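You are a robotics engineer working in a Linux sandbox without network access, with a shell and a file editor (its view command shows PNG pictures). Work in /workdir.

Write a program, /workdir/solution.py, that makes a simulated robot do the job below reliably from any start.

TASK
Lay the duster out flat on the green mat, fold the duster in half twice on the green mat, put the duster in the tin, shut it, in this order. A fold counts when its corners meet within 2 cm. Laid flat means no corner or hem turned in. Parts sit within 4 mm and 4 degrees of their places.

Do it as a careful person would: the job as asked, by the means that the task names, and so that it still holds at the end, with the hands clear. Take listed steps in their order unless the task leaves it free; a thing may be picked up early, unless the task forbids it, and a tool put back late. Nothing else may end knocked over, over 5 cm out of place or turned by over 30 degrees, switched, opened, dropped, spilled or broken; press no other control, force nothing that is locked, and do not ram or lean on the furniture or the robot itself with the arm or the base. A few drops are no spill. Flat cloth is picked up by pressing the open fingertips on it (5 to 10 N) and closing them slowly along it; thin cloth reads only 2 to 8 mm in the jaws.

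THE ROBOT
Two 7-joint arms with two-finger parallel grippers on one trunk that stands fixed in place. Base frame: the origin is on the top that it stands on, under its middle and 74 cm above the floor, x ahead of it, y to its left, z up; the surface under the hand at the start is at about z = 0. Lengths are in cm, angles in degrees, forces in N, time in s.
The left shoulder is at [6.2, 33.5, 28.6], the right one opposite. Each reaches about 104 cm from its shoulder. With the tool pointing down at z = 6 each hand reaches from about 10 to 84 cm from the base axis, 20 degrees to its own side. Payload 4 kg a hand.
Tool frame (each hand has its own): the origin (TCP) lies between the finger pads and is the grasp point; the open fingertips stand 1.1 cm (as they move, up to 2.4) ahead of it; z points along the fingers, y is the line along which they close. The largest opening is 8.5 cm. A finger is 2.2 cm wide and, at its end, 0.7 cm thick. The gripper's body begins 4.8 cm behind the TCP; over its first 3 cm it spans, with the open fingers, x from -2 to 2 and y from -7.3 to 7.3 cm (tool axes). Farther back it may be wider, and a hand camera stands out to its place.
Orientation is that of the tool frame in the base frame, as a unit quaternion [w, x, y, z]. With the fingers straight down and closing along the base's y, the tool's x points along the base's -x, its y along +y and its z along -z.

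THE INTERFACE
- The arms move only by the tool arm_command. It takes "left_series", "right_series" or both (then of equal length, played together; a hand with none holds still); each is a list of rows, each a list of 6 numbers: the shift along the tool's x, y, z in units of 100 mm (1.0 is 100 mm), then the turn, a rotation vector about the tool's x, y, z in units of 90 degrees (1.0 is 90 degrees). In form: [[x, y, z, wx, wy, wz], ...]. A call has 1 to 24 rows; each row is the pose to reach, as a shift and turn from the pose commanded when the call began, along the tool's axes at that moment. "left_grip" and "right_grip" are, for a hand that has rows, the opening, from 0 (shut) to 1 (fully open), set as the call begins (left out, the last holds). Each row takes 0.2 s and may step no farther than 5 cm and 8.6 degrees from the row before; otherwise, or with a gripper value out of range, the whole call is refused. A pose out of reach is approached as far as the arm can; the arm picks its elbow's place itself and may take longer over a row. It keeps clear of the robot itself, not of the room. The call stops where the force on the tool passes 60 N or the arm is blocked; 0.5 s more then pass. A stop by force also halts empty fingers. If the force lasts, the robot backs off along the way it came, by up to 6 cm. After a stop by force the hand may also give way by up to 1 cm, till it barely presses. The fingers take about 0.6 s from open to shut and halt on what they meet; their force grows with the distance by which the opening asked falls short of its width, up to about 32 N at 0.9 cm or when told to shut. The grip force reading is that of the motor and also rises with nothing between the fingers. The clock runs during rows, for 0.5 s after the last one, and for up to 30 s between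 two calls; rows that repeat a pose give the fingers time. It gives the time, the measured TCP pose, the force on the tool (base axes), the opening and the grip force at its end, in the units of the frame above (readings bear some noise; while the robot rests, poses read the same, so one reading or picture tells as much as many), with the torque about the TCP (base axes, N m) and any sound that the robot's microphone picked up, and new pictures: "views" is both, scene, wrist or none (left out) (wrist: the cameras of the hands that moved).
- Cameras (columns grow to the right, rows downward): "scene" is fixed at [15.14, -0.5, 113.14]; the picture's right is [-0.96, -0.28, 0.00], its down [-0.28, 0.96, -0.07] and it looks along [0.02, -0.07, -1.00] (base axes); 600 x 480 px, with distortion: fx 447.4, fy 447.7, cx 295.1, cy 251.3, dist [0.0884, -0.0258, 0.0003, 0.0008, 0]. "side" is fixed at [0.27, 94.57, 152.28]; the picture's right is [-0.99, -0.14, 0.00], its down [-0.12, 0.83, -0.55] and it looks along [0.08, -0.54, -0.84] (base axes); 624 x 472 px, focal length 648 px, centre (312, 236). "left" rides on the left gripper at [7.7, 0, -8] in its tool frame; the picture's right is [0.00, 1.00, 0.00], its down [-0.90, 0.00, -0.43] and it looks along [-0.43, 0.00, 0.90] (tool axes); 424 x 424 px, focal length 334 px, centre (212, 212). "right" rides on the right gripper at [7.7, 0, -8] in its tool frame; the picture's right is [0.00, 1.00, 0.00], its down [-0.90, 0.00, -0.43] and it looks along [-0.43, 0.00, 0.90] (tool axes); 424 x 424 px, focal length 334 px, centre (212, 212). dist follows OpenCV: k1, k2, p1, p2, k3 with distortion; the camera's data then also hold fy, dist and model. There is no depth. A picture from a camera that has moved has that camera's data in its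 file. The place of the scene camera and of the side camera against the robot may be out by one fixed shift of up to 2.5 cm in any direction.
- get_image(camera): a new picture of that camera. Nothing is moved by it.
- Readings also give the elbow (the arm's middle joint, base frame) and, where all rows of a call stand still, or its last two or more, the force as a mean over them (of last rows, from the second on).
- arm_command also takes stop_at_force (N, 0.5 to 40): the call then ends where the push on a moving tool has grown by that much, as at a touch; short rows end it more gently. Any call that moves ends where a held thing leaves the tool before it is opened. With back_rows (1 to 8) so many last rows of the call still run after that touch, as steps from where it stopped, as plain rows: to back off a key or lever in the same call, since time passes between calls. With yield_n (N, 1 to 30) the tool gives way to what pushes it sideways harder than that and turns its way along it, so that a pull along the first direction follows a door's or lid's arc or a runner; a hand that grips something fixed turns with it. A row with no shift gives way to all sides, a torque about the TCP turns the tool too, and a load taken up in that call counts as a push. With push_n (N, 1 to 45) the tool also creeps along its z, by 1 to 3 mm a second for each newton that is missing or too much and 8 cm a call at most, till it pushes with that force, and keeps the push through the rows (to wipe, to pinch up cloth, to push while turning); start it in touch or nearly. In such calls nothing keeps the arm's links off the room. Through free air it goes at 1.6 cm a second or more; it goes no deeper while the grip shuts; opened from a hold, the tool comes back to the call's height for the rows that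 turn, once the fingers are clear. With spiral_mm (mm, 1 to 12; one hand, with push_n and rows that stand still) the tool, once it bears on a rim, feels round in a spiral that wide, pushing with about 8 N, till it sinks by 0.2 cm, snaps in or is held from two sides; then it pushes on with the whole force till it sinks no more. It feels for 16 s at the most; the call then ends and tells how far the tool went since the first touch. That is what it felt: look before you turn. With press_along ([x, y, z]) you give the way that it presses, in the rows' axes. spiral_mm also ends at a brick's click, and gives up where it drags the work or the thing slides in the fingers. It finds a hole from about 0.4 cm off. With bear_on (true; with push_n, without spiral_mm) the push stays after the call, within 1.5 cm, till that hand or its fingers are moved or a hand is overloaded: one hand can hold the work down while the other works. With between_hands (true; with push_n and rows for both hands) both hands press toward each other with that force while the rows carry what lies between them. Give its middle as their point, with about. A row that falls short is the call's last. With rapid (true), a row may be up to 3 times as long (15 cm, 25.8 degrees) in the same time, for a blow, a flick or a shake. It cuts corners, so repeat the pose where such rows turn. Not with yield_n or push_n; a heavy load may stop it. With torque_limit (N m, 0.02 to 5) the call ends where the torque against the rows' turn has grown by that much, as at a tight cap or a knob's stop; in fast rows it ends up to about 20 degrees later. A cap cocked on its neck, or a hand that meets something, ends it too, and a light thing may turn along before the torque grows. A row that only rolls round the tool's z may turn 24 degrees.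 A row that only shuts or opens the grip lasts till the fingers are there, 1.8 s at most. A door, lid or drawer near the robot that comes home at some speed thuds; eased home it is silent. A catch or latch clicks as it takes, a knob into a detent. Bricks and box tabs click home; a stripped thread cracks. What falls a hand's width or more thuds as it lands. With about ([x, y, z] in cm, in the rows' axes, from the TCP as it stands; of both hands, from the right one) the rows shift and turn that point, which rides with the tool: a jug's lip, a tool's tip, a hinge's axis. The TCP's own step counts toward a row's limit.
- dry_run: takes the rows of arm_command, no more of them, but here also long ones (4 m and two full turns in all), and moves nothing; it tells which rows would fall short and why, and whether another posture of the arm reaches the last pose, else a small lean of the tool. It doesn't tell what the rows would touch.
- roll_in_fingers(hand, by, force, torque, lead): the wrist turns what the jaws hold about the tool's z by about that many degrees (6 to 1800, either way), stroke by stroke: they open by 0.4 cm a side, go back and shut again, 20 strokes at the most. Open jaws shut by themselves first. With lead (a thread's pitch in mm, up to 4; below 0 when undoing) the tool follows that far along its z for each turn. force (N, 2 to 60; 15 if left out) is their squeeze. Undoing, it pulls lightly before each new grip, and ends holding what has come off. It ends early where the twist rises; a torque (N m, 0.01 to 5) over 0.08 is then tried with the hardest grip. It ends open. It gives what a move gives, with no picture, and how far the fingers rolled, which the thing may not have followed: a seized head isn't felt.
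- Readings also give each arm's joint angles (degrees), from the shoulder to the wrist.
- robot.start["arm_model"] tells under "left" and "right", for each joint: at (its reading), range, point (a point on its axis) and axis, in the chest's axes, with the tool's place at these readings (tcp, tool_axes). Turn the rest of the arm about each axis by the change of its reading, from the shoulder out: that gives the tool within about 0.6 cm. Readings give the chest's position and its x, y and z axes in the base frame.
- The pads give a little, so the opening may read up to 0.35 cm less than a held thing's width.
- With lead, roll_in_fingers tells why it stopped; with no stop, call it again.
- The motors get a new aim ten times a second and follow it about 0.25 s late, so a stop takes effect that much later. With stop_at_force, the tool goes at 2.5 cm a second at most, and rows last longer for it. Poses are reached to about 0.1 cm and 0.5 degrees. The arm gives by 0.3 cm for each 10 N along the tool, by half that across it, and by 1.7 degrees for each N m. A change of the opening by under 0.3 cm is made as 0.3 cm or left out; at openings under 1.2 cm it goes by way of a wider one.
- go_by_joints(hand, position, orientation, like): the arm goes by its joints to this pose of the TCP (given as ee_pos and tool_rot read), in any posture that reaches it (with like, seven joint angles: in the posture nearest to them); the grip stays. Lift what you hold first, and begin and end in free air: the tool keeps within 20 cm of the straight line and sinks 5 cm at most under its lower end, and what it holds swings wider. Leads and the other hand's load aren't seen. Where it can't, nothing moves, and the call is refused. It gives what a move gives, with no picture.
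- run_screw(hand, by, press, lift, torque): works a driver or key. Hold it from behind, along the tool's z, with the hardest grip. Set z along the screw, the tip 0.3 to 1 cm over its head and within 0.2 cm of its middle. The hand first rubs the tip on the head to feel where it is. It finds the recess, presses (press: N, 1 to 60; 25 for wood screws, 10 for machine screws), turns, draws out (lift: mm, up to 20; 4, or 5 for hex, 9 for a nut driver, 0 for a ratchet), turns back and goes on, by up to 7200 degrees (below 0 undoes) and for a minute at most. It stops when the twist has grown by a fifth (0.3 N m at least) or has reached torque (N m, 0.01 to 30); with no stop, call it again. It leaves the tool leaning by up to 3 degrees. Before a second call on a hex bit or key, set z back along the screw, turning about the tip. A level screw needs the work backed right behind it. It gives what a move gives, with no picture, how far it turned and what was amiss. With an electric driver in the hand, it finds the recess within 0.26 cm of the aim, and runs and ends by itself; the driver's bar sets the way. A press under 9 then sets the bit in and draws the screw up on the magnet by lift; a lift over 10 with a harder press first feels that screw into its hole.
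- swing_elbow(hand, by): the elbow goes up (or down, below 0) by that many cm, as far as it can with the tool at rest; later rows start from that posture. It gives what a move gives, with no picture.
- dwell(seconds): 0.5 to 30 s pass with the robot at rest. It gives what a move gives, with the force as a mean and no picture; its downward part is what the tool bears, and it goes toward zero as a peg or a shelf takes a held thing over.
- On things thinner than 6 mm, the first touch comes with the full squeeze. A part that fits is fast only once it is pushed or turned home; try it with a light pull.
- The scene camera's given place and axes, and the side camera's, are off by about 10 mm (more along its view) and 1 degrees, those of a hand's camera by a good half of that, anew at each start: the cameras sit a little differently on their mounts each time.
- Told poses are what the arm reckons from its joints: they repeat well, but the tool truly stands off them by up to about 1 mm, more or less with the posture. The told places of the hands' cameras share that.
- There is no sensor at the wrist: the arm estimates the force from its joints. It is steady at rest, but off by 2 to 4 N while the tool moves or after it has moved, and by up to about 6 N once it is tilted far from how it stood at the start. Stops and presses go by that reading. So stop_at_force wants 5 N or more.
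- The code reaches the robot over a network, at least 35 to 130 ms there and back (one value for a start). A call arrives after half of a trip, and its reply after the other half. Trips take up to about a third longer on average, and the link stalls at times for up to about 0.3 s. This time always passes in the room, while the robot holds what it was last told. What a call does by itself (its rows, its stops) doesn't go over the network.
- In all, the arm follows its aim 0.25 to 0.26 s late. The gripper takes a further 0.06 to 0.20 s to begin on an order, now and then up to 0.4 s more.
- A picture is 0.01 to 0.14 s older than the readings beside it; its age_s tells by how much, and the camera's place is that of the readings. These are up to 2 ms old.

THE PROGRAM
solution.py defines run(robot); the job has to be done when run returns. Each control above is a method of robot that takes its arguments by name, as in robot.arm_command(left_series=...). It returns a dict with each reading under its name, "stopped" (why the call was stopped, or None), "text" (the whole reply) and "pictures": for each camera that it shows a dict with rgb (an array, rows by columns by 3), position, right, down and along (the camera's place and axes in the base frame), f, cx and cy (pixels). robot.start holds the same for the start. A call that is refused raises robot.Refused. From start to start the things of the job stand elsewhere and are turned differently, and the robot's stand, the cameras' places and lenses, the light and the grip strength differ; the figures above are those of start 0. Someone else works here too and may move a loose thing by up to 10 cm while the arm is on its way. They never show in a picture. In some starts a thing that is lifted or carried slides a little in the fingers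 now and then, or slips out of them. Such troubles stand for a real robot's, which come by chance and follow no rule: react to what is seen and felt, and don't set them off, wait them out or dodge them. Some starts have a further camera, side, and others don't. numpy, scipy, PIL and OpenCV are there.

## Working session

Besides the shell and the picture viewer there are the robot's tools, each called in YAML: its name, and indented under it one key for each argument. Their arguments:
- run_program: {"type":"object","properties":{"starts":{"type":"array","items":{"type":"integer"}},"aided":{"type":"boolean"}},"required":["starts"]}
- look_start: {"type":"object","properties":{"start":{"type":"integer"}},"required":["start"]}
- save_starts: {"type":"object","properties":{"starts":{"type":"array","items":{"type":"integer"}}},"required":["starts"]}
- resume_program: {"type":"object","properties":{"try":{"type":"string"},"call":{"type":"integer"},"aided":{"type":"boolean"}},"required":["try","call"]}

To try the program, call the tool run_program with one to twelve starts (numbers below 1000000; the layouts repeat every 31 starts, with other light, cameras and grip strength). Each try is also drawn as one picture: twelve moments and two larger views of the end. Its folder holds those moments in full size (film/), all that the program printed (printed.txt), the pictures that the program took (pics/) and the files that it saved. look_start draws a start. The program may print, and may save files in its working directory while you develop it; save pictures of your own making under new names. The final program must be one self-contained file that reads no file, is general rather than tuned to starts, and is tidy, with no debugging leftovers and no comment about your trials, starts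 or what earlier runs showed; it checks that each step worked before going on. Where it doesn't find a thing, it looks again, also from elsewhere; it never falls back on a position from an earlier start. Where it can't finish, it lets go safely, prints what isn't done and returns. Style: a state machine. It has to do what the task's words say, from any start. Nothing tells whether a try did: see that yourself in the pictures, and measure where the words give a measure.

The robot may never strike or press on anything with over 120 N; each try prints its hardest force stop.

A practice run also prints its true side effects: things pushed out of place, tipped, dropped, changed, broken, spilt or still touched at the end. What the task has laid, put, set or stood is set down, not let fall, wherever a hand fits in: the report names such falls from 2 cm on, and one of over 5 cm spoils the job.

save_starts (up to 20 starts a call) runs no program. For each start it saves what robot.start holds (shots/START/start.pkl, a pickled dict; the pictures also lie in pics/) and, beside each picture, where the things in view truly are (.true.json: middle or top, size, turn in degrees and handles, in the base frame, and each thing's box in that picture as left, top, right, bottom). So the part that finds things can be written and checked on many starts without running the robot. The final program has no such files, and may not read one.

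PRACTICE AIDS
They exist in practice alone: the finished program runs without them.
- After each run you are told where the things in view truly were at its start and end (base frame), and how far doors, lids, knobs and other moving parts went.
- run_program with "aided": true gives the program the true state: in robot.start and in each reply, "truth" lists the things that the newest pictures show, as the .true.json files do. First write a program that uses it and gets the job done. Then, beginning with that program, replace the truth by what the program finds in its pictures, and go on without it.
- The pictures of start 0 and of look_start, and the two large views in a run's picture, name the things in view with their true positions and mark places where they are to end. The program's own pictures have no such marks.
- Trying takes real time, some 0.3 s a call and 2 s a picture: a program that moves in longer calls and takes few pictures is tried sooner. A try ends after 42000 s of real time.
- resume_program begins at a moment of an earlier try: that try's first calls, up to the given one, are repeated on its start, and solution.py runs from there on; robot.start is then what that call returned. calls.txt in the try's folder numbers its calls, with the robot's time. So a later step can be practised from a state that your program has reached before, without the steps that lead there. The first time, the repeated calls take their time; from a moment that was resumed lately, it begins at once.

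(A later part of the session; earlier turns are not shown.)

View /workdir/m.png

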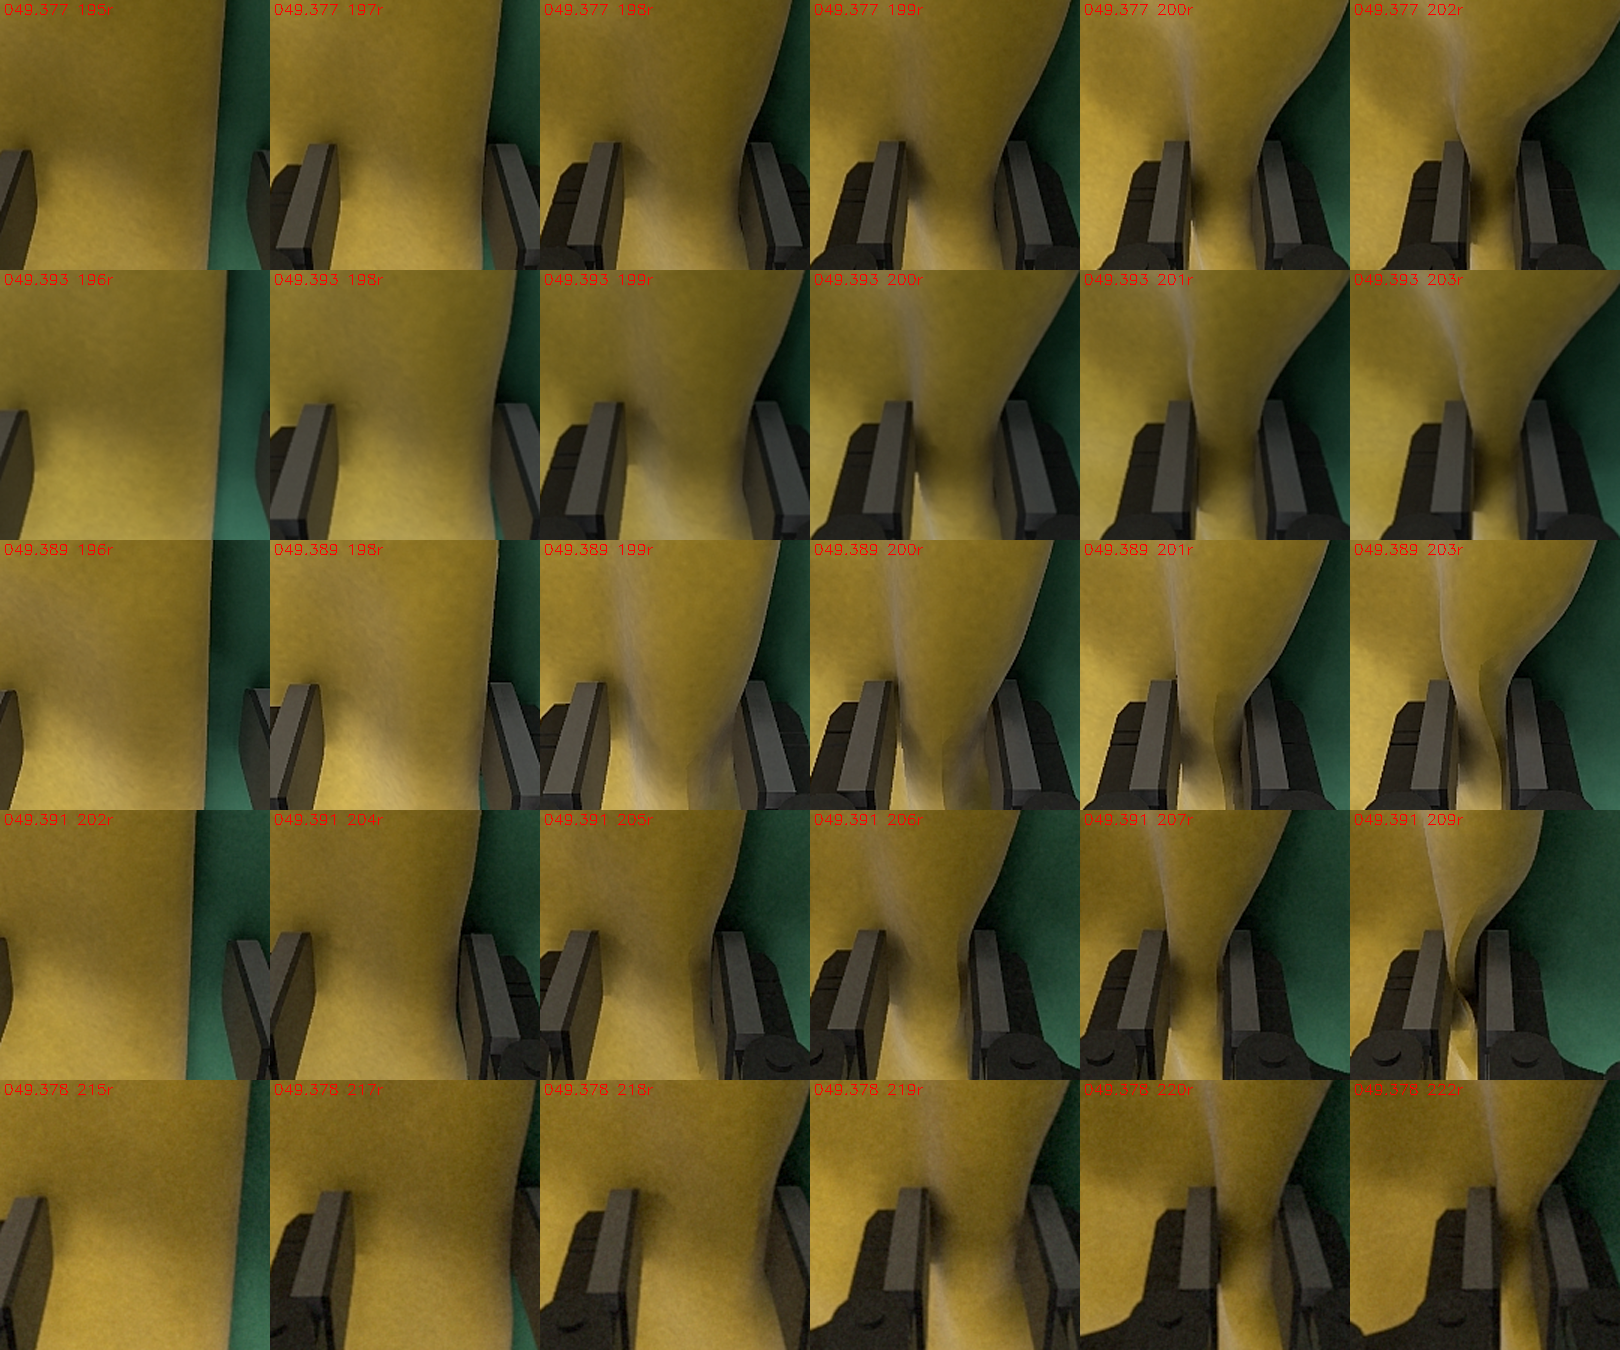

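```bash
cd /workdir; wc -l dev/{core,sight,cloth,arms,eyes,scene,hands,flat,fold,tin,main}.py; cat mk.sh; cat dev/tin.py
```

```text
  241 dev/core.py
  212 dev/sight.py
  127 dev/cloth.py
  224 dev/arms.py
   51 dev/eyes.py
  126 dev/scene.py
  250 dev/hands.py
  170 dev/flat.py
   50 dev/fold.py
  185 dev/tin.py
  192 dev/main.py
 1828 total
cd /workdir/dev; cat core.py sight.py cloth.py arms.py eyes.py scene.py hands.py flat.py fold.py tin.py main.py > ../final.py
if [ -n "$1" ]; then cat ../final.py spy.py x3.py $1.py > ../solution.py; else cp ../final.py ../solution.py; fi; cd ..; python3 -m py_compile solution.py


# ---------------------------------------------------------------- the tin

# Distance before the end, height and lean of the hand while it draws the hanging packet in over the tin's rim.
STOW_PATH = ((19, 19, 0), (18.5, 15, 0), (13, 13.5, 0), (8, 10, 0), (3, 5.8, -6), (0, 3, -14), (0, 1.6, -16))
KNOB_GRIP = 1.7
SEATED = 4.3


def free_place(tin, home, lid, zones):
    """The place nearest to home where the tin is out of some zones, and how much better it is than its own."""
    def overlap(box, other):
        return max(1 - min(other.outside(box.rim()).min(), box.outside(other.corners()).min()), 0)

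    def cost(box):
        between = Rect((box.centre + tin.centre) / 2, (box.yaw + tin.yaw) / 2, TIN_SIDE)
        return (dist(box.centre, home.centre) + abs(box.yaw - yaw) / 6
                + 12 * sum(overlap(box, zone) for zone in zones)
                + 200 * (sum(overlap(box, solid) for solid in (lid, *ROOM[:2])) + overlap(between, lid)))

    yaw = nearest(home.yaw, tin.yaw, 90)
    shifts = product(range(-6, 25, 2), range(-26, 9, 2), (0, nearest(zones[0].yaw - yaw, 0, 90)))
    best = min((Rect(home.centre + [x, y], yaw + turn, TIN_SIDE, TIN_HEIGHT) for x, y, turn in shifts), key=cost)
    return best, cost(tin) - cost(best)


def move_tin(arms, scene, goal):
    """Takes the tin by a wall and sets it down at goal."""
    hand, tin = "right", scene.tin
    turn, reach = goal.yaw - tin.yaw, (TIN_SIDE - TIN_WALL) / 2
    out = tin.yaw + np.repeat([0, 90, 180, 270], 2)
    poses = unwound(hand, [pose(tin.centre + reach * unit(a), 2.2, a + side) for a, side in zip(out, [90, -90] * 4)])
    ends = np.array([turned(p, goal.centre + reach * unit(a + turn), turn) for a, p in zip(out, poses)])
    room = np.minimum(room_for(hand, poses, ROOM), room_for(hand, ends, ROOM))
    best = (np.minimum(room, 5) - abs(poses[:, 3] - arms.where(hand)[3]) / 200).argmax()
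    p, end = poses[best], ends[best]
    arms.travel(hand, p + 5 * UP, grip={hand: 3.6})
    if arms.move({hand: p}, step=1.0, stop_at_force=8):
        arms.hold([hand], 2, grip={hand: 0})
    if arms.holds(hand):
        arms.move({hand: [p + 1.2 * UP, end + 1.2 * UP]}, step=1.5, turn=5)
        arms.touch(hand, arms.where(hand) - 1.6 * UP, 6)
        tin.centre, tin.yaw = goal.centre + (arms.where(hand) - end)[:2], goal.yaw
    arms.hold([hand], 2, grip={hand: 3.0})
    arms.move({hand: arms.where(hand) + 9 * UP})


def take_packet(hands, outline, packet):
    """Pinches the folded duster at the middle of its second fold; gives how much of it that takes up."""
    hands.scene.park("left")
    hands.take_layers("right", packet.centre, packet.yaw + 180, AT_PACKET, outline)
    return AT_PACKET.depth + AT_PACKET.opening / 2


def stow_packet(hands, outline, packet):
    """Lifts the folded duster by its second fold and draws it into the tin; gives the way that its open edge faces."""
    def route(way):
        end = tin.centre + last * unit(way)
        return [pose(end - before * unit(way), z, way + grip, lean, way) for before, z, lean in STOW_PATH]

    scene, arms, tin, hand = hands.scene, hands.arms, hands.scene.tin, "right"
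    last = min(FOLDED / 2 + 0.7 - take_packet(hands, outline, packet), 4.2)
    p = arms.where(hand)
    grip = nearest(90, p[3] - packet.yaw, 180)
    hands.carry({hand: [pose(p[:2] - back * unit(packet.yaw), z, p[3]) + [0, 0, 0, 0, *(share * p[4:])]
                        for back, z, share in ((1, 5, 0.7), (3, 11, 0.3), (3, 19, 0))]})
    scene.mind(scene.lid)
    scene.duster = tin.centre
    way = min(nearest(tin.yaw + np.arange(0, 360, 90), packet.yaw),
              key=lambda way: ((way - packet.yaw) / 120)**2 + max(3 - room_for(hand, route(way), arms.boxes).min(), 0))
    for _ in range(3):
        way, aim = nearest(tin.yaw, way, 90), tin.centre
        hands.carry({hand: pose(aim - 4 * unit(way), 19, way + grip)})
        if scene.follow(tin, [hands.eyes.snap(hand)]) > 0.2 and dist(tin.centre, aim) < 2:
            break
    way = nearest(tin.yaw, way, 90)
    hands.carry({hand: route(way)[:2]})
    hands.carry({hand: route(way)[2:]}, step=1.2, stop_at_force=12)
    arms.move({hand: [arms.where(hand) + pose(1.2 * unit(way), 0.3, 0)] * 3}, grip={hand: arms.width(hand) + 2.4})
    hands.lift(hand)
    scene.mind(tin, scene.lid)
    return way + 180


def lies_in_tin(sight, tin):
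    """Whether the duster is seen inside the tin, with nothing of it on or over the rim."""
    chart = Chart([sight], "yellow", tin.centre, 16, 0.15, z=TIN_HEIGHT, blue_hides=False)
    depth = tin.outside(chart.xy[chart.mask])
    inside, over = ((depth < -TIN_WALL).sum() * chart.cell**2, (depth > -TIN_WALL / 2).sum() * chart.cell**2)
    return inside > 80 and over < 0.6


def top_layer_lag(sight, outline, front):
    """How far the top layer's edge lies behind a stretch of the open edge, and by what slope it is turned.

    The edge shows as a straight step in brightness within the outline.
    """
    lags, slopes, sides = np.arange(0.6, 4.5, RIM_STEP), np.linspace(-0.1, 0.3, 17), np.linspace(-5, 1, 25)
    lines = np.stack(np.broadcast_arrays(-lags[:, None, None] - np.outer(slopes, sides), sides), -1).reshape(-1, len(sides), 2)
    inner, outer = (front.centre + (lines + [ahead, 0]) @ front.axes() for ahead in (-0.2, 0.2))
    steps = np.clip(sight.brightness(inner, IN_TIN) - sight.brightness(outer, IN_TIN), -0.2, 0.2)
    steps = (steps * outline.read(cv2.erode(np.uint8(outline.mask), outline.disc(0.3)), outer)).mean(1).reshape(len(lags), -1)
    best = steps.max(1)
    k = np.flatnonzero((best == maximum_filter1d(best, 9)) & (best > 0.045)).max(initial=0)
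    return lags[k], slopes[steps[k].argmax()]


def even_out(spreader, sight, way):
    """Draws the top layer's corner in the tin out to the open edge, which faces one way; False if it lies there."""
    scene = spreader.scene
    outline = Outline([sight], scene.tin.centre, 11, IN_TIN, blue_hides=False)
    front = Rect(outline.rim_toward(outline.centre + (FOLDED / 2 - 2) * unit(way + 90), way), way, 0)
    lag, slope = top_layer_lag(sight, outline, front)
    if lag < 1.1:
        return False
    scene.mind(scene.lid)
    shift = [lag, -slope * FOLDED / 2] @ front.axes()
    spreader.tug(outline, Tip(front.at(-lag, -1.5), way + 180, 0), shift, -np.degrees(slope), depth=2.8)
    scene.mind(scene.tin, scene.lid)
    return True


def take_knob(arms, scene, knob, above, yaws, goal, turn=0.0):
    """Comes down on the lid's knob from a height and grips it, with the hand that has most room up to goal."""
    yaws, leans = np.array(list(product(yaws, range(-20, 21, 5)))).T
    heights = KNOB_GRIP + 1.1 * np.sin(np.radians(abs(leans)))
    plans = []
    for hand in HANDS:
        poses = unwound(hand, [pose(knob, z, yaw, lean, yaw) for z, yaw, lean in zip(heights, yaws, leans)])
        ends = np.array([turned(p, goal, turn) for p in poses]) + SEATED * UP
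        room = np.min([room_for(hand, q, ROOM) for q in (poses, (poses + ends) / 2, ends)], axis=0)
        cost = (2 * np.maximum(2 - room, 0)**2 + (leans / 10)**2 + 3 * (hand == "left")
                + abs(poses[:, 3] - arms.where(hand)[3]) / 200)
        plans.append((cost.min(), hand, poses[cost.argmin()]))
    _, hand, p = min(plans, key=lambda plan: plan[0])
    scene.park(OTHER[hand])
    arms.travel(hand, p + above * UP, grip={hand: 5.6})
    if arms.touch(hand, p, 7):
        arms.move({hand: arms.where(hand) + 0.4 * UP})
    arms.hold([hand], 2, grip={hand: 0})
    if arms.width(hand) < 2:
        leave_knob(arms, hand)
        raise Trouble("the lid's knob does not come into the fingers")
    return hand


def leave_knob(arms, hand):
    arms.hold([hand], 2, grip={hand: 5.6})
    arms.move({hand: arms.where(hand) + 8 * UP})


def set_lid_down(arms, hand, place, turn=0.0):
    """Takes the lid, if it is still held, to a free place and sets it down there."""
    lifted = arms.where(hand) * (1 - UP) + max(arms.where(hand)[2] + 1.5, KNOB_GRIP + SEATED + 3) * UP
    over = turned(lifted, place, turn)
    if arms.holds(hand) and arms.move({hand: [lifted, over]}, step=2.5, turn=5):
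        arms.touch(hand, over * (1 - UP) + (KNOB_GRIP - 1.2) * UP, 9)


def put_lid_on(arms, scene):
    """Takes the lid by its knob and presses it onto the tin; True if it went home, else it is taken back."""
    tin, lid = scene.tin, scene.lid
    turn = nearest(tin.yaw - lid.yaw, 0, 90)
    hand = take_knob(arms, scene, lid.centre, 4, range(0, 360, 15), tin.centre, turn)
    start = arms.where(hand)
    seat = turned(start, tin.centre, turn) + SEATED * UP
    carried = arms.move({hand: [start + (SEATED + 1.8) * UP, seat + 1.8 * UP]}, step=2.5, turn=5)
    zero = np.clip(arms.force(hand)[2], -4, 4)
    home = carried and arms.touch(hand, seat - 0.9 * UP, 6) and abs(arms.where(hand)[2] - seat[2]) < 0.25
    if home:
        arms.press(hand, [arms.where(hand)] * 3, zero + 10)
    else:
        set_lid_down(arms, hand, lid.centre, -turn)
    leave_knob(arms, hand)
    return home


def take_lid_off(arms, scene, knob):
    """Takes a lid that lies askew on the tin, or leans on it, back to where it lay before."""
    tin = scene.tin
    slope = heading([tin.outside(knob + step) - tin.outside(knob - step) for step in np.eye(2)])
    hand = take_knob(arms, scene, knob, 9, slope + np.add.outer([0, 180], [-15, 0, 15]).ravel(), scene.lid.centre)
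    set_lid_down(arms, hand, scene.lid.centre)
    leave_knob(arms, hand)
```

```bash
cd /workdir; cat dev/main.py; cat dev/hands.py
```

```text
# ---------------------------------------------------------------- the job

MOST_STEPS = 60
LEFT_TO_DO = {"find_things": 0, "make_room": 0, "spread": 0, "fold_once": 1, "fold_twice": 1, "check_folds": 1,
              "put_back": 2, "stow": 2, "check_tin": 2, "shut": 3, "check_lid": 3}
STEPS = ("laying the duster flat on the mat", "folding it twice", "putting it in the tin", "shutting the tin")


class Job:
    """The state machine. Each state looks whether the step before it has worked, acts, and names the next."""

    def __init__(self, robot):
        self.robot, self.arms = robot, Arms(robot)
        self.eyes = Eyes(robot, self.arms)
        self.scene = Scene(self.arms, self.eyes)
        self.hands = Hands(self.arms, self.eyes, self.scene)
        self.spreader = Spreader(self.hands)
        self.tin_moves = self.drags = self.lays = self.tugs = self.strokes = self.idle = self.restarts = self.troubles = 0
        self.least_flaw, self.rubbed = np.inf, []
        self.flat = self.tin_home = self.open_edge = None
        self.pressed_home = False

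    def run(self):
        state = "find_things"
        for _ in range(MOST_STEPS):
            try:
                state, self.troubles = getattr(self, state)(), 0
            except (Trouble, self.robot.Refused) as trouble:
                print(f"{state}: {trouble}")
                self.troubles += 1
                self.let_go()
                state = "spread" if state == "fold_once" else state
            if state == "done":
                return
        print("Not done:", ", ".join(STEPS[LEFT_TO_DO[state]:]))

    def let_go(self):
        """Sets down whatever the hands still hold and takes them clear."""
        arms = self.arms
        try:
            for hand in HANDS:
                if not arms.holds(hand):
                    arms.hold([hand], 1, grip={hand: max(arms.width(hand), 2.5)})
                    if arms.where(hand)[2] < 8:
                        self.hands.lift(hand)
            holding = [hand for hand in HANDS if arms.holds(hand)]
            if len(holding) == 1 and arms.where(holding[0])[2] > 8 and arms.width(holding[0]) < 2:
                self.scene.park(OTHER[holding[0]])
                self.spreader.trail(holding[0], self.scene.mat.yaw - 105, hanging=True)
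            elif holding:
                arms.move({hand: arms.where(hand) * (1 - UP) + 1.5 * UP for hand in holding}, step=0.5, stop_at_force=5)
                arms.hold(holding, 2, grip={hand: arms.width(hand) + 2.2 for hand in holding})
                self.hands.lift(*holding)
        except (Trouble, self.robot.Refused):
            arms.hold(HANDS, 2, grip=dict.fromkeys(HANDS, 4.0))
        self.scene.mind(*(box for box in (self.scene.tin, self.scene.lid) if box))

    def start_over(self):
        self.least_flaw, self.tugs, self.rubbed, self.lays, self.restarts = np.inf, 0, [], 2, self.restarts + 1
        return "make_room"

    def shift_tin(self, zones, worth):
        """Moves the tin out of some zones, as near its own place as they allow; False if it may stay."""
        scene = self.scene
        scene.measure(scene.tin)
        self.tin_home = self.tin_home or Rect(scene.tin.centre, scene.tin.yaw, TIN_SIDE)
        goal, gain = free_place(scene.tin, self.tin_home, scene.lid, zones)
        self.tin_moves = self.tin_moves + 1 if gain > worth and self.tin_moves < 3 else 0
        if self.tin_moves:
            move_tin(self.arms, scene, goal)
        return self.tin_moves > 0

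    def find_things(self):
        self.arms.set_posture("right", PARK["right"])
        self.scene.find_mat()
        self.scene.find_boxes()
        return "make_room"

    def make_room(self):
        mat = self.scene.mat
        zones = [Rect(mat.at(5, -2), mat.yaw, mat.size + [10, 12]), Rect(mat.at(0, -30), mat.yaw, (28, 24))]
        return "make_room" if self.shift_tin(zones, 12) else "spread"

    def spread(self):
        spreader, mat, outline = self.spreader, self.scene.mat, self.scene.find_duster()
        sheet = outline.fit((SIDE, SIDE)).facing(mat.yaw + 15)
        tips = outline.corner_tips(sheet)
        share, (slack, bulge) = outline.share(sheet), outline.flaws(tips)
        short = np.array([dist(tip.place, corner) for tip, corner in zip(tips, sheet.corners())])
        turned_in = short + [0.6 * (0 < tip.quality < 0.55) for tip in tips]
        flaw, k = max(slack, 1.4 * bulge, 40 * (0.985 - share), short.max()), turned_in.argmax()
        self.idle = self.idle + 1 if flaw > self.least_flaw - 0.15 else 0
        self.least_flaw, self.tugs = min(flaw, self.least_flaw), self.tugs + 1
        placed = spare(sheet, mat) > -0.4 - 0.15 * self.tugs
        allowed = 3.2 if self.idle >= 3 else min(1.0 + 0.15 * (self.lays + self.tugs) + 1.0 * (not placed), 3.2)
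        if flaw < 3.2 and turned_in[k] > 1.35 + 0.1 * len(self.rubbed) and self.rubbed.count(k) < 3 and len(self.rubbed) < 5:
            self.rubbed.append(k)
            spreader.rub_out(outline, tips[k], sheet.corners()[k], self.rubbed.count(k) == 2)
        elif flaw < allowed and placed:
            self.flat = outline, tips
            return "fold_once"
        elif flaw < allowed and self.tugs < 12:
            self.least_flaw = np.inf
            spreader.place(outline, sheet, tips)
        elif flaw < 7.5 and bulge < 2.9 and self.idle < (3 if flaw < 3.2 else 2) and self.tugs < 10:
            spreader.smooth(outline, sheet, tips, self.idle + self.troubles)
        else:
            self.least_flaw, self.tugs, self.rubbed = np.inf, 0, []
            self.open_heap(outline, share)
        return "spread"

    def open_heap(self, outline, share):
        """Draws a heap out by one corner, or lays it anew by two, as far as it has got."""
        spreader = self.spreader
        heaped = outline.centre[1] < self.scene.mat.centre[1] - 22 or self.scene.tin.outside(outline.centre) < 0
        pair = None if heaped else spreader.plan_lay(outline, self.lays > 0 and share < 0.62, self.troubles)
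        if pair:
            self.lays += 1
            spreader.lay(outline, pair)
        else:
            self.drags += 1
            spreader.drag(outline, self.drags - 1)

    def fold_once(self):
        self.tugs = 0
        fold_sheet(self.hands, *self.flat)
        return "fold_twice"

    def packet(self, outline, allowed):
        """The square that the twice folded duster fills, or None where its corners do not meet."""
        square = outline.fit((FOLDED, FOLDED))
        return square if sum(outline.misfit(square)) < allowed + 0.5 * self.restarts else None

    def fold_twice(self):
        mat, outline = self.scene.mat, self.scene.find_duster()
        strip = outline.fit((SIDE, FOLDED)).facing(mat.yaw + 90)
        short, over = outline.misfit(strip)
        askew = strip.size[0] < SIDE or mat.outside(strip.corners()).max() > 2.5
        if askew or over > 0.9 + 0.4 * self.restarts or short > 5.5 - self.tugs:
            return self.start_over()
        if short > 1.6 + self.tugs / 2:
            self.tugs += 1
            straighten_strip(self.spreader, outline, strip)
            return "fold_twice"
        fold_strip(self.hands, outline, strip)
        return "check_folds"

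    def check_folds(self):
        return "put_back" if self.packet(self.scene.find_duster(), 0.95) else self.start_over()

    def put_back(self):
        return "put_back" if self.shift_tin([Rect(self.scene.duster, self.scene.mat.yaw, FOLDED + 3)], 3) else "stow"

    def stow(self):
        outline = self.scene.find_duster()
        packet = self.packet(outline, 1.5)
        if packet is None:
            return self.start_over()
        self.open_edge = stow_packet(self.hands, outline, packet.facing(self.scene.mat.yaw - 90))
        self.strokes = 0
        return "check_tin"

    def check_tin(self):
        sight, tin = self.scene.measure(self.scene.tin), self.scene.tin
        if not lies_in_tin(sight, tin):
            return self.start_over()
        self.strokes += 1
        if self.strokes <= 3 and even_out(self.spreader, sight, nearest(tin.yaw, self.open_edge, 90)):
            return "check_tin"
        return "shut"

    def shut(self):
        self.scene.measure(self.scene.lid)
        self.pressed_home = put_lid_on(self.arms, self.scene)
        return "check_lid"

    def check_lid(self):
        tin, lid, knob = self.scene.tin, self.scene.lid, self.scene.find_knob()
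        if self.pressed_home and dist(knob, tin.centre) < 1.2:
            return "done"
        self.pressed_home = False
        if tin.outside(knob) < TIN_SIDE / np.sqrt(2) and dist(knob, lid.centre) > 3:
            take_lid_off(self.arms, self.scene, knob)
            return "check_lid"
        lid.centre = knob
        return "check_tin"


def run(robot):
    Job(robot).run()


# ---------------------------------------------------------------- taking hold of cloth

# How far in from the edge the fingers stand, their opening and push, by how much the ridge that they gather is
# turned from the inward direction, and how far along that ridge they are set off. Two fingers on the cloth gather
# its top layer alone; to gather all, one stands on the mat beside it, lower by the layers' thickness. The hand may be
# turned by up to the leeway where it lacks room.
Pinch = namedtuple("Pinch", "depth opening push askew aside layers ledge leeway", defaults=[0, 0.0, 0.0, 0.0, 24])
ON_TOP = Pinch(3.0, 3.6, 7.5)
AT_HEM = Pinch(2.0, 3.6, 7.5)
AT_CORNER = Pinch(1.7, 4.0, 7.0, 45, 3.7, leeway=10)
AT_CREASE = Pinch(1.1, 3.6, 7.5, 90, layers=0.25)
AT_PACKET = Pinch(1.7, 5.2, 13.0, 90, layers=0.62, ledge=0.5)
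PRESSING = Pinch(4.0, 0.6, 5.0, leeway=66)
LEANS = np.array([pose((0, 0), 0, 0, lean, toward) for lean in (12, 26) for toward in range(0, 360, 45)] + [0 * UP])
# The hand that takes an edge by its faces: how far it reaches in, its opening, its tilt about the edge, its lean along
# it, and its roll while it goes in under the raised corner.
SCOOP_DEPTH, SCOOP_OPENING, SCOOP_TILT, SCOOP_LEAN, SCOOP_ROLL = 3.5, 7.0, -45.0, 15.0, 32.0
# How far from the crease it goes in, where it begins to comb the layers out, and the slots that it closes to for that.
SCOOP_ENTRY, COMB_START, COMB_SLOTS = 4.8, 6.8, (0.7, 0.5, 0.38)
# Its depth, height and tilt on the way in, and on the way out if it has got nothing.
ENTRY_PATH = ((-13, 9, -12), (-4, 2.5, -38), (-1.5, 1.3, SCOOP_TILT), (SCOOP_DEPTH, 1.3, SCOOP_TILT))
EXIT_PATH = ((-1, 1.5, -42), (-3, 5, -30), (-3, 11, 0))
# The hand that raises the corner: how far from the crease it pinches, and how it turns and leans to make way.
RAISE_ASIDE, RAISE_TURN, RAISE_LEAN = 0.9, -25.0, np.array([34.0, -14.0])
# Its distance from the edge and from the crease, its height, and the share of that turn and lean.
RAISE_PATH = ((2.8, 1.1, 2.5, 0.3), (3.3, 1.5, 4.3, 0.65), (4.0, 2.0, 6.0, 1))
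LOWER_PATH = ((3.3, 1.6, 4.6, 1), (2.8, 1.1, 2.6, 1))
LEAVE_PATH = ((5, 0.5, 5.5, 1), (9, -1, 12, 0.7))


def edge_on(place, z, inward, opening, tilt, roll=0.0):
    """The pose of the right hand, tilted about an edge, that has its outer fingertip at a place and height."""
    along, way = np.r_[unit(inward - 90), 0], np.r_[unit(inward), 0]
    turns = Rot.from_rotvec([-tilt * along, SCOOP_LEAN * way, roll * UP[:3]], degrees=True)
    side, across, body = (turns[0] * turns[1] * turns[2]).apply([along, way, UP[:3]])
    drawn_back = FINGER_LINK - np.sqrt(FINGER_LINK**2 - max(opening / 2 - FINGER, 0)**2)
    middle = np.r_[place, z] + opening / 2 * across - drawn_back * body
    p = pose(middle, middle[2], 0, np.degrees(np.arccos(body[2])), heading(body))
    p[3] = heading(lean_matrix(p[None])[0].T @ side)
    return unwound("right", p)


class Hands:
    """The ways in which a hand takes, carries and lets go of cloth."""

    def __init__(self, arms, eyes, scene):
        self.arms, self.eyes, self.scene = arms, eyes, scene
        self.wary = True

    def options(self, hand, tip, pinch, later=()):
        """Poses with both fingertips level for a pinch at a tip, the best first, and their costs.

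        later holds the (place, turn) pairs that the hand is to go on to.
        """
        axis = tip.inward + pinch.askew
        spot = tip.place + pinch.depth * unit(tip.inward) + pinch.aside * unit(axis)
        twists = np.linspace(-pinch.leeway, pinch.leeway, 5 if pinch.leeway > 10 else 3)
        side, twist, lean = np.array(list(product((0, 180), twists, range(-22, 33, 6)))).T
        heights = 0.3 + self.scene.support(spot) + 1.1 * np.sin(np.radians(abs(lean)))
        poses = unwound(hand, [pose(spot, z, axis + s + t, l, axis + t) for z, s, t, l in zip(heights, side, twist, lean)])
        room = np.minimum(room_for(hand, poses, self.arms.boxes), room_for(hand, poses + 9 * UP, self.arms.boxes) + 1)
        cost = (twist / max(pinch.leeway, 24))**2 + (lean / 14)**2 + (pinch.aside > 0) * (np.minimum(lean, 0) / 6)**2
        cost = cost + 2 * np.maximum(1.5 - room, 0)**2
        for (xy, turn), yaw in product(later, np.unique(poses[:, 3])):
            ends = pose(xy, 2.5, yaw + turn) + LEANS
            cramped = max(2 - room_for(hand, ends, self.arms.boxes).max(), 0)
            cost[poses[:, 3] == yaw] += (roll_excess(hand, xy, yaw + turn) / 8)**2 + cramped**2 / 2
        return poses[cost.argsort()], np.sort(cost)

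    def nearer_hand(self, tip, pinch, later, rather):
        """The hand that can best work alone at a tip, its pose there and the cost of that."""
        best = {hand: [column[0] for column in self.options(hand, tip, pinch, later)] for hand in HANDS}
        hand = min(HANDS, key=lambda h: best[h][1] + 2 * (h != rather))
        return hand, *best[hand]

    def hover(self, hand, p, opening):
        """Takes the hand over pose p, with its camera nearly above the fingertips' place, and looks."""
        over = np.array([p + pose(-back * unit(p[3]), 11, 0) for back in (5, 2.5, 0)])
        room = room_for(hand, over, self.arms.boxes, self.arms.balls(OTHER[hand]))
        self.arms.travel(hand, over[np.minimum(room, 1.5).argmax()], grip={hand: opening})
        return Outline([self.eyes.snap(hand, close=True)], p[:2], 9, blue_hides=self.scene.tin.outside(p) > 0)

    def compare(self, close, outline):
        """Gives a step up if the duster has been moved since it was planned, but not twice running."""
        self.wary = not (self.wary and close.differs(outline))
        if not self.wary:
            raise Trouble("the duster is not where it was")

    def take(self, hand, p, tip, pinch, outline):
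        """Looks again at a tip of the outline and pinches the cloth there."""
        for attempt in range(3):
            close = self.hover(hand, p, pinch.opening)
            again = close.tip_near(tip.place, 2.5) if tip.quality > 0 else None
            if again is not None:
                p = p + pose(again.place - tip.place, 0, 0)
                tip = again
            elif attempt == 0 and not self.arms.holds(OTHER[hand]):
                self.compare(close, outline)
            if self.arms.pinch(hand, p, pinch.opening, pinch.push + attempt):
                return
            self.back_off(hand, p, tip.inward, pinch.opening)
            p, pinch = p + pose(0.8 * unit(tip.inward), 0, 0), pinch._replace(opening=pinch.opening + 0.5)
        raise Trouble("the duster does not come into the fingers")

    def take_layers(self, hand, inside, inward, pinch, outline):
        """Pinches all layers at a fold, which lies straight outward from a place inside the outline."""
        def upon(seen):
            spot = seen.rim_toward(inside, inward + 180) + pinch.depth * unit(inward)
            tilt = np.degrees(pinch.layers / (pinch.opening + FINGER))
            return unwound(hand, pose(spot, 0.5, inward - 90, tilt, inward + 180))

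        p, least = upon(outline), 0.7 * pinch.layers - 0.13
        for attempt in range(4):
            close = self.hover(hand, p, pinch.opening)
            if attempt == 0:
                self.compare(close, outline)
            p = upon(close) if close.area > 20 else p
            if self.arms.pinch(hand, p, pinch.opening, pinch.push, inward, pinch.ledge) and self.arms.width(hand) > least:
                return
            self.back_off(hand, p, inward, pinch.opening)
            pinch = pinch._replace(depth=pinch.depth + 0.1, opening=pinch.opening + 0.2)
        raise Trouble("the duster does not come into the fingers")

    def back_off(self, hand, p, inward, opening):
        """Lets go after a pinch at pose p, stroking outward what it has pushed in."""
        self.arms.hold([hand], 2, grip={hand: opening})
        self.arms.move({hand: [p + UP, p + pose(-2 * unit(inward), 1, 0), p + 6 * UP]}, step=1.5)

    def scoop(self, outline, shape, aside):
        """Takes all layers at a shape's near edge by their faces, so far aside of its crease; gives the edge's place.

        The left hand raises the crease's corner. The right goes in beneath it and slides along under the edge.
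        """
        def reaching(aside, depth=SCOOP_DEPTH, z=1.3, opening=SCOOP_OPENING, tilt=SCOOP_TILT, roll=0):
            return edge_on(corner + depth * way + aside * side, z, shape.yaw, opening, tilt, roll)

        def raising(path):
            return [np.r_[corner + depth * way + off * side, z, yaw + share * RAISE_TURN, share * RAISE_LEAN @ shape.axes()]
                    for depth, off, z, share in path]

        def close(aside, *widths):
            for width in widths:
                arms.play({"right": np.tile(reaching(aside, opening=max(width, 0.3)), (3, 1))}, grip={"right": width})

        def comb():
            """Draws the layers out through a narrowing slot; False if that pulls the crease from the left hand."""
            close(COMB_START, 4.5, 2.5)
            for slot in COMB_SLOTS:
                arms.move({"right": reaching(COMB_START, opening=1.3)}, step=1.2, grip={"right": 1.3})
                close(COMB_START, slot)
                arms.move({"right": reaching(aside, opening=slot)}, step=0.6, stop_at_force=8)
                arms.hold(["right"], 2, grip={"right": 1.3})
                if not arms.holds("left"):
                    return False
            return True

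        arms, (way, side) = self.arms, shape.axes()
        edge = outline.rim_toward(shape.at(0, aside - FOLDED / 2), shape.yaw + 180)
        corner = edge - aside * side
        entry = [reaching(SCOOP_ENTRY, depth, z, tilt=tilt, roll=SCOOP_ROLL) for depth, z, tilt in ENTRY_PATH]
        arms.travel("right", entry[0], grip={"right": SCOOP_OPENING})
        self.take_layers("left", corner + 6 * way + RAISE_ASIDE * side, shape.yaw, AT_CREASE, outline)
        yaw = arms.where("left")[3]
        self.make_sure(arms.move({"left": raising(RAISE_PATH)}, step=1.0, turn=4), "left")
        under = (arms.move({"right": entry[1:3]}, step=2.0, stop_at_force=15)
                 and arms.move({"right": entry[3]}, step=1.0, stop_at_force=15))
        slide = [reaching((SCOOP_ENTRY + COMB_START) / 2, roll=0.6 * SCOOP_ROLL), reaching(COMB_START, roll=7)]
        arms.move({"left": raising(LOWER_PATH), "right": slide if under else entry[0]}, step=0.8, turn=4)
        combed = under and comb()
        arms.hold(["left"], 2, grip={"left": 2.4})
        arms.move({"left": raising(LEAVE_PATH)})
        if combed:
            close(aside, 0)
        self.scene.park("left")
        if not arms.holds("right") or arms.width("right") < 0.15:
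            if under:
                close(aside, 2.5)
                arms.move({"right": [reaching(aside, depth, z, 2.5, tilt) for depth, z, tilt in EXIT_PATH]}, step=1.2)
            raise Trouble("the duster's edge does not come between the fingers")
        return edge

    def make_sure(self, arrived, *hands):
        """Makes sure that hands which carry the duster have arrived and still hold it."""
        if not all(self.arms.holds(hand) for hand in hands):
            raise Trouble("the duster slipped out of the fingers")
        if not arrived:
            raise Trouble("the hands were stopped on their way")

    def carry(self, routes, step=2.5, **options):
        self.make_sure(self.arms.glide(routes, fixed_end=False, step=step, **options), *routes)

    def lift(self, *hands):
        self.arms.glide({hand: self.arms.where(hand) + 10 * UP for hand in hands}, fixed_end=False)


class Pair:
    """Both hands holding the duster, on a line that runs from the right hand to the left."""

    def __init__(self, hands, tips, pinches, later):
        """Plans the grips; later holds, by hand, the (place, turn) pairs that it is to go on to."""
        self.hands, self.arms, self.tips, self.pinches = hands, hands.arms, tips, pinches
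        self.along = nearest(heading(tips["left"].place - tips["right"].place), 45)
        (lefts, left_cost), (rights, right_cost) = (hands.options(h, tips[h], pinches[h], later[h]) for h in HANDS)
        i, k, apart = np.indices((10, 10, 3)).reshape(3, -1) * [[1], [1], [12]]
        leaning = rights[k] + np.outer(apart, pose((0, 0), 0, 0, 1, self.along + 180))
        gaps = [ball_gap(arm_balls("left", lefts[i] + z * UP), arm_balls("right", leaning)) for z in (0, 9)]
        cramped = np.maximum(1.5 - np.min(gaps + [room_for("right", leaning, self.arms.boxes) + 1], axis=0), 0)
        cost = left_cost[i] + right_cost[k] + 2 * cramped**2 + (apart / 16)**2
        best = cost.argmin()
        self.cost, self.apart, self.poses = cost[best], apart[best], {"left": lefts[i[best]], "right": rights[k[best]]}

    def take(self, outline):
        arms = self.arms
        self.hands.scene.park("left")
        self.hands.take("right", self.poses["right"], self.tips["right"], self.pinches["right"], outline)
        self.hands.carry({"right": arms.where("right") + pose((0, 0), 0.4, 0, self.apart, self.along + 180)})
        self.hands.take("left", self.poses["left"], self.tips["left"], self.pinches["left"], outline)
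        left, right = (arms.where(hand) for hand in HANDS)
        self.middle, self.span = (left + right)[:2] / 2, dist(left[:2], right[:2])
        self.along = nearest(heading((left - right)[:2]), self.along)
        self.yaws = {"left": left[3] - self.along, "right": right[3] - self.along}
        self.apart = np.clip(1.5 * (20 - self.span), 0, 16)

    def routes(self, stops):
        """Poses for stops of (middle, height, heading of the line, lean to its left)."""
        return {hand: [pose(middle + side * self.span / 2 * unit(along), z, along + self.yaws[hand], lean, along + 90)
                       + pose((0, 0), 0, 0, side * self.apart, along) for middle, z, along, lean in stops]
                for hand, side in (("left", 1), ("right", -1))}

    def go(self, stops, **options):
        self.hands.carry(self.routes(stops), **options)
        self.middle, _, self.along, _ = stops[-1]

    def stretch(self, most):
        """Draws the hands apart till the cloth between them is taut."""
        goal = self.arms.where("left") + pose((most - self.span) * unit(self.along), 0, 0)
        self.arms.move({"left": goal}, step=0.35, stop_at_force=5)
        self.span = dist(*(self.arms.where(hand)[:2] for hand in HANDS))
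        self.apart = np.clip(1.5 * (20 - self.span), 0, 16)

    def release(self, ahead=0.0):
        """Opens the fingers a little, strokes the freed edge down to the line's left and lifts the hands."""
        self.arms.hold(HANDS, 3, grip=dict.fromkeys(HANDS, 2.3))
        if ahead:
            way = unit(self.along + 90)
            self.arms.glide({hand: [self.arms.where(hand) * (1 - UP) + pose(d * way, z, 0) for d, z in ((1.5, 1.0), (ahead, 0.7))]
                             for hand in HANDS}, fixed_end=False, step=1.2)
        self.hands.lift(*HANDS)
```

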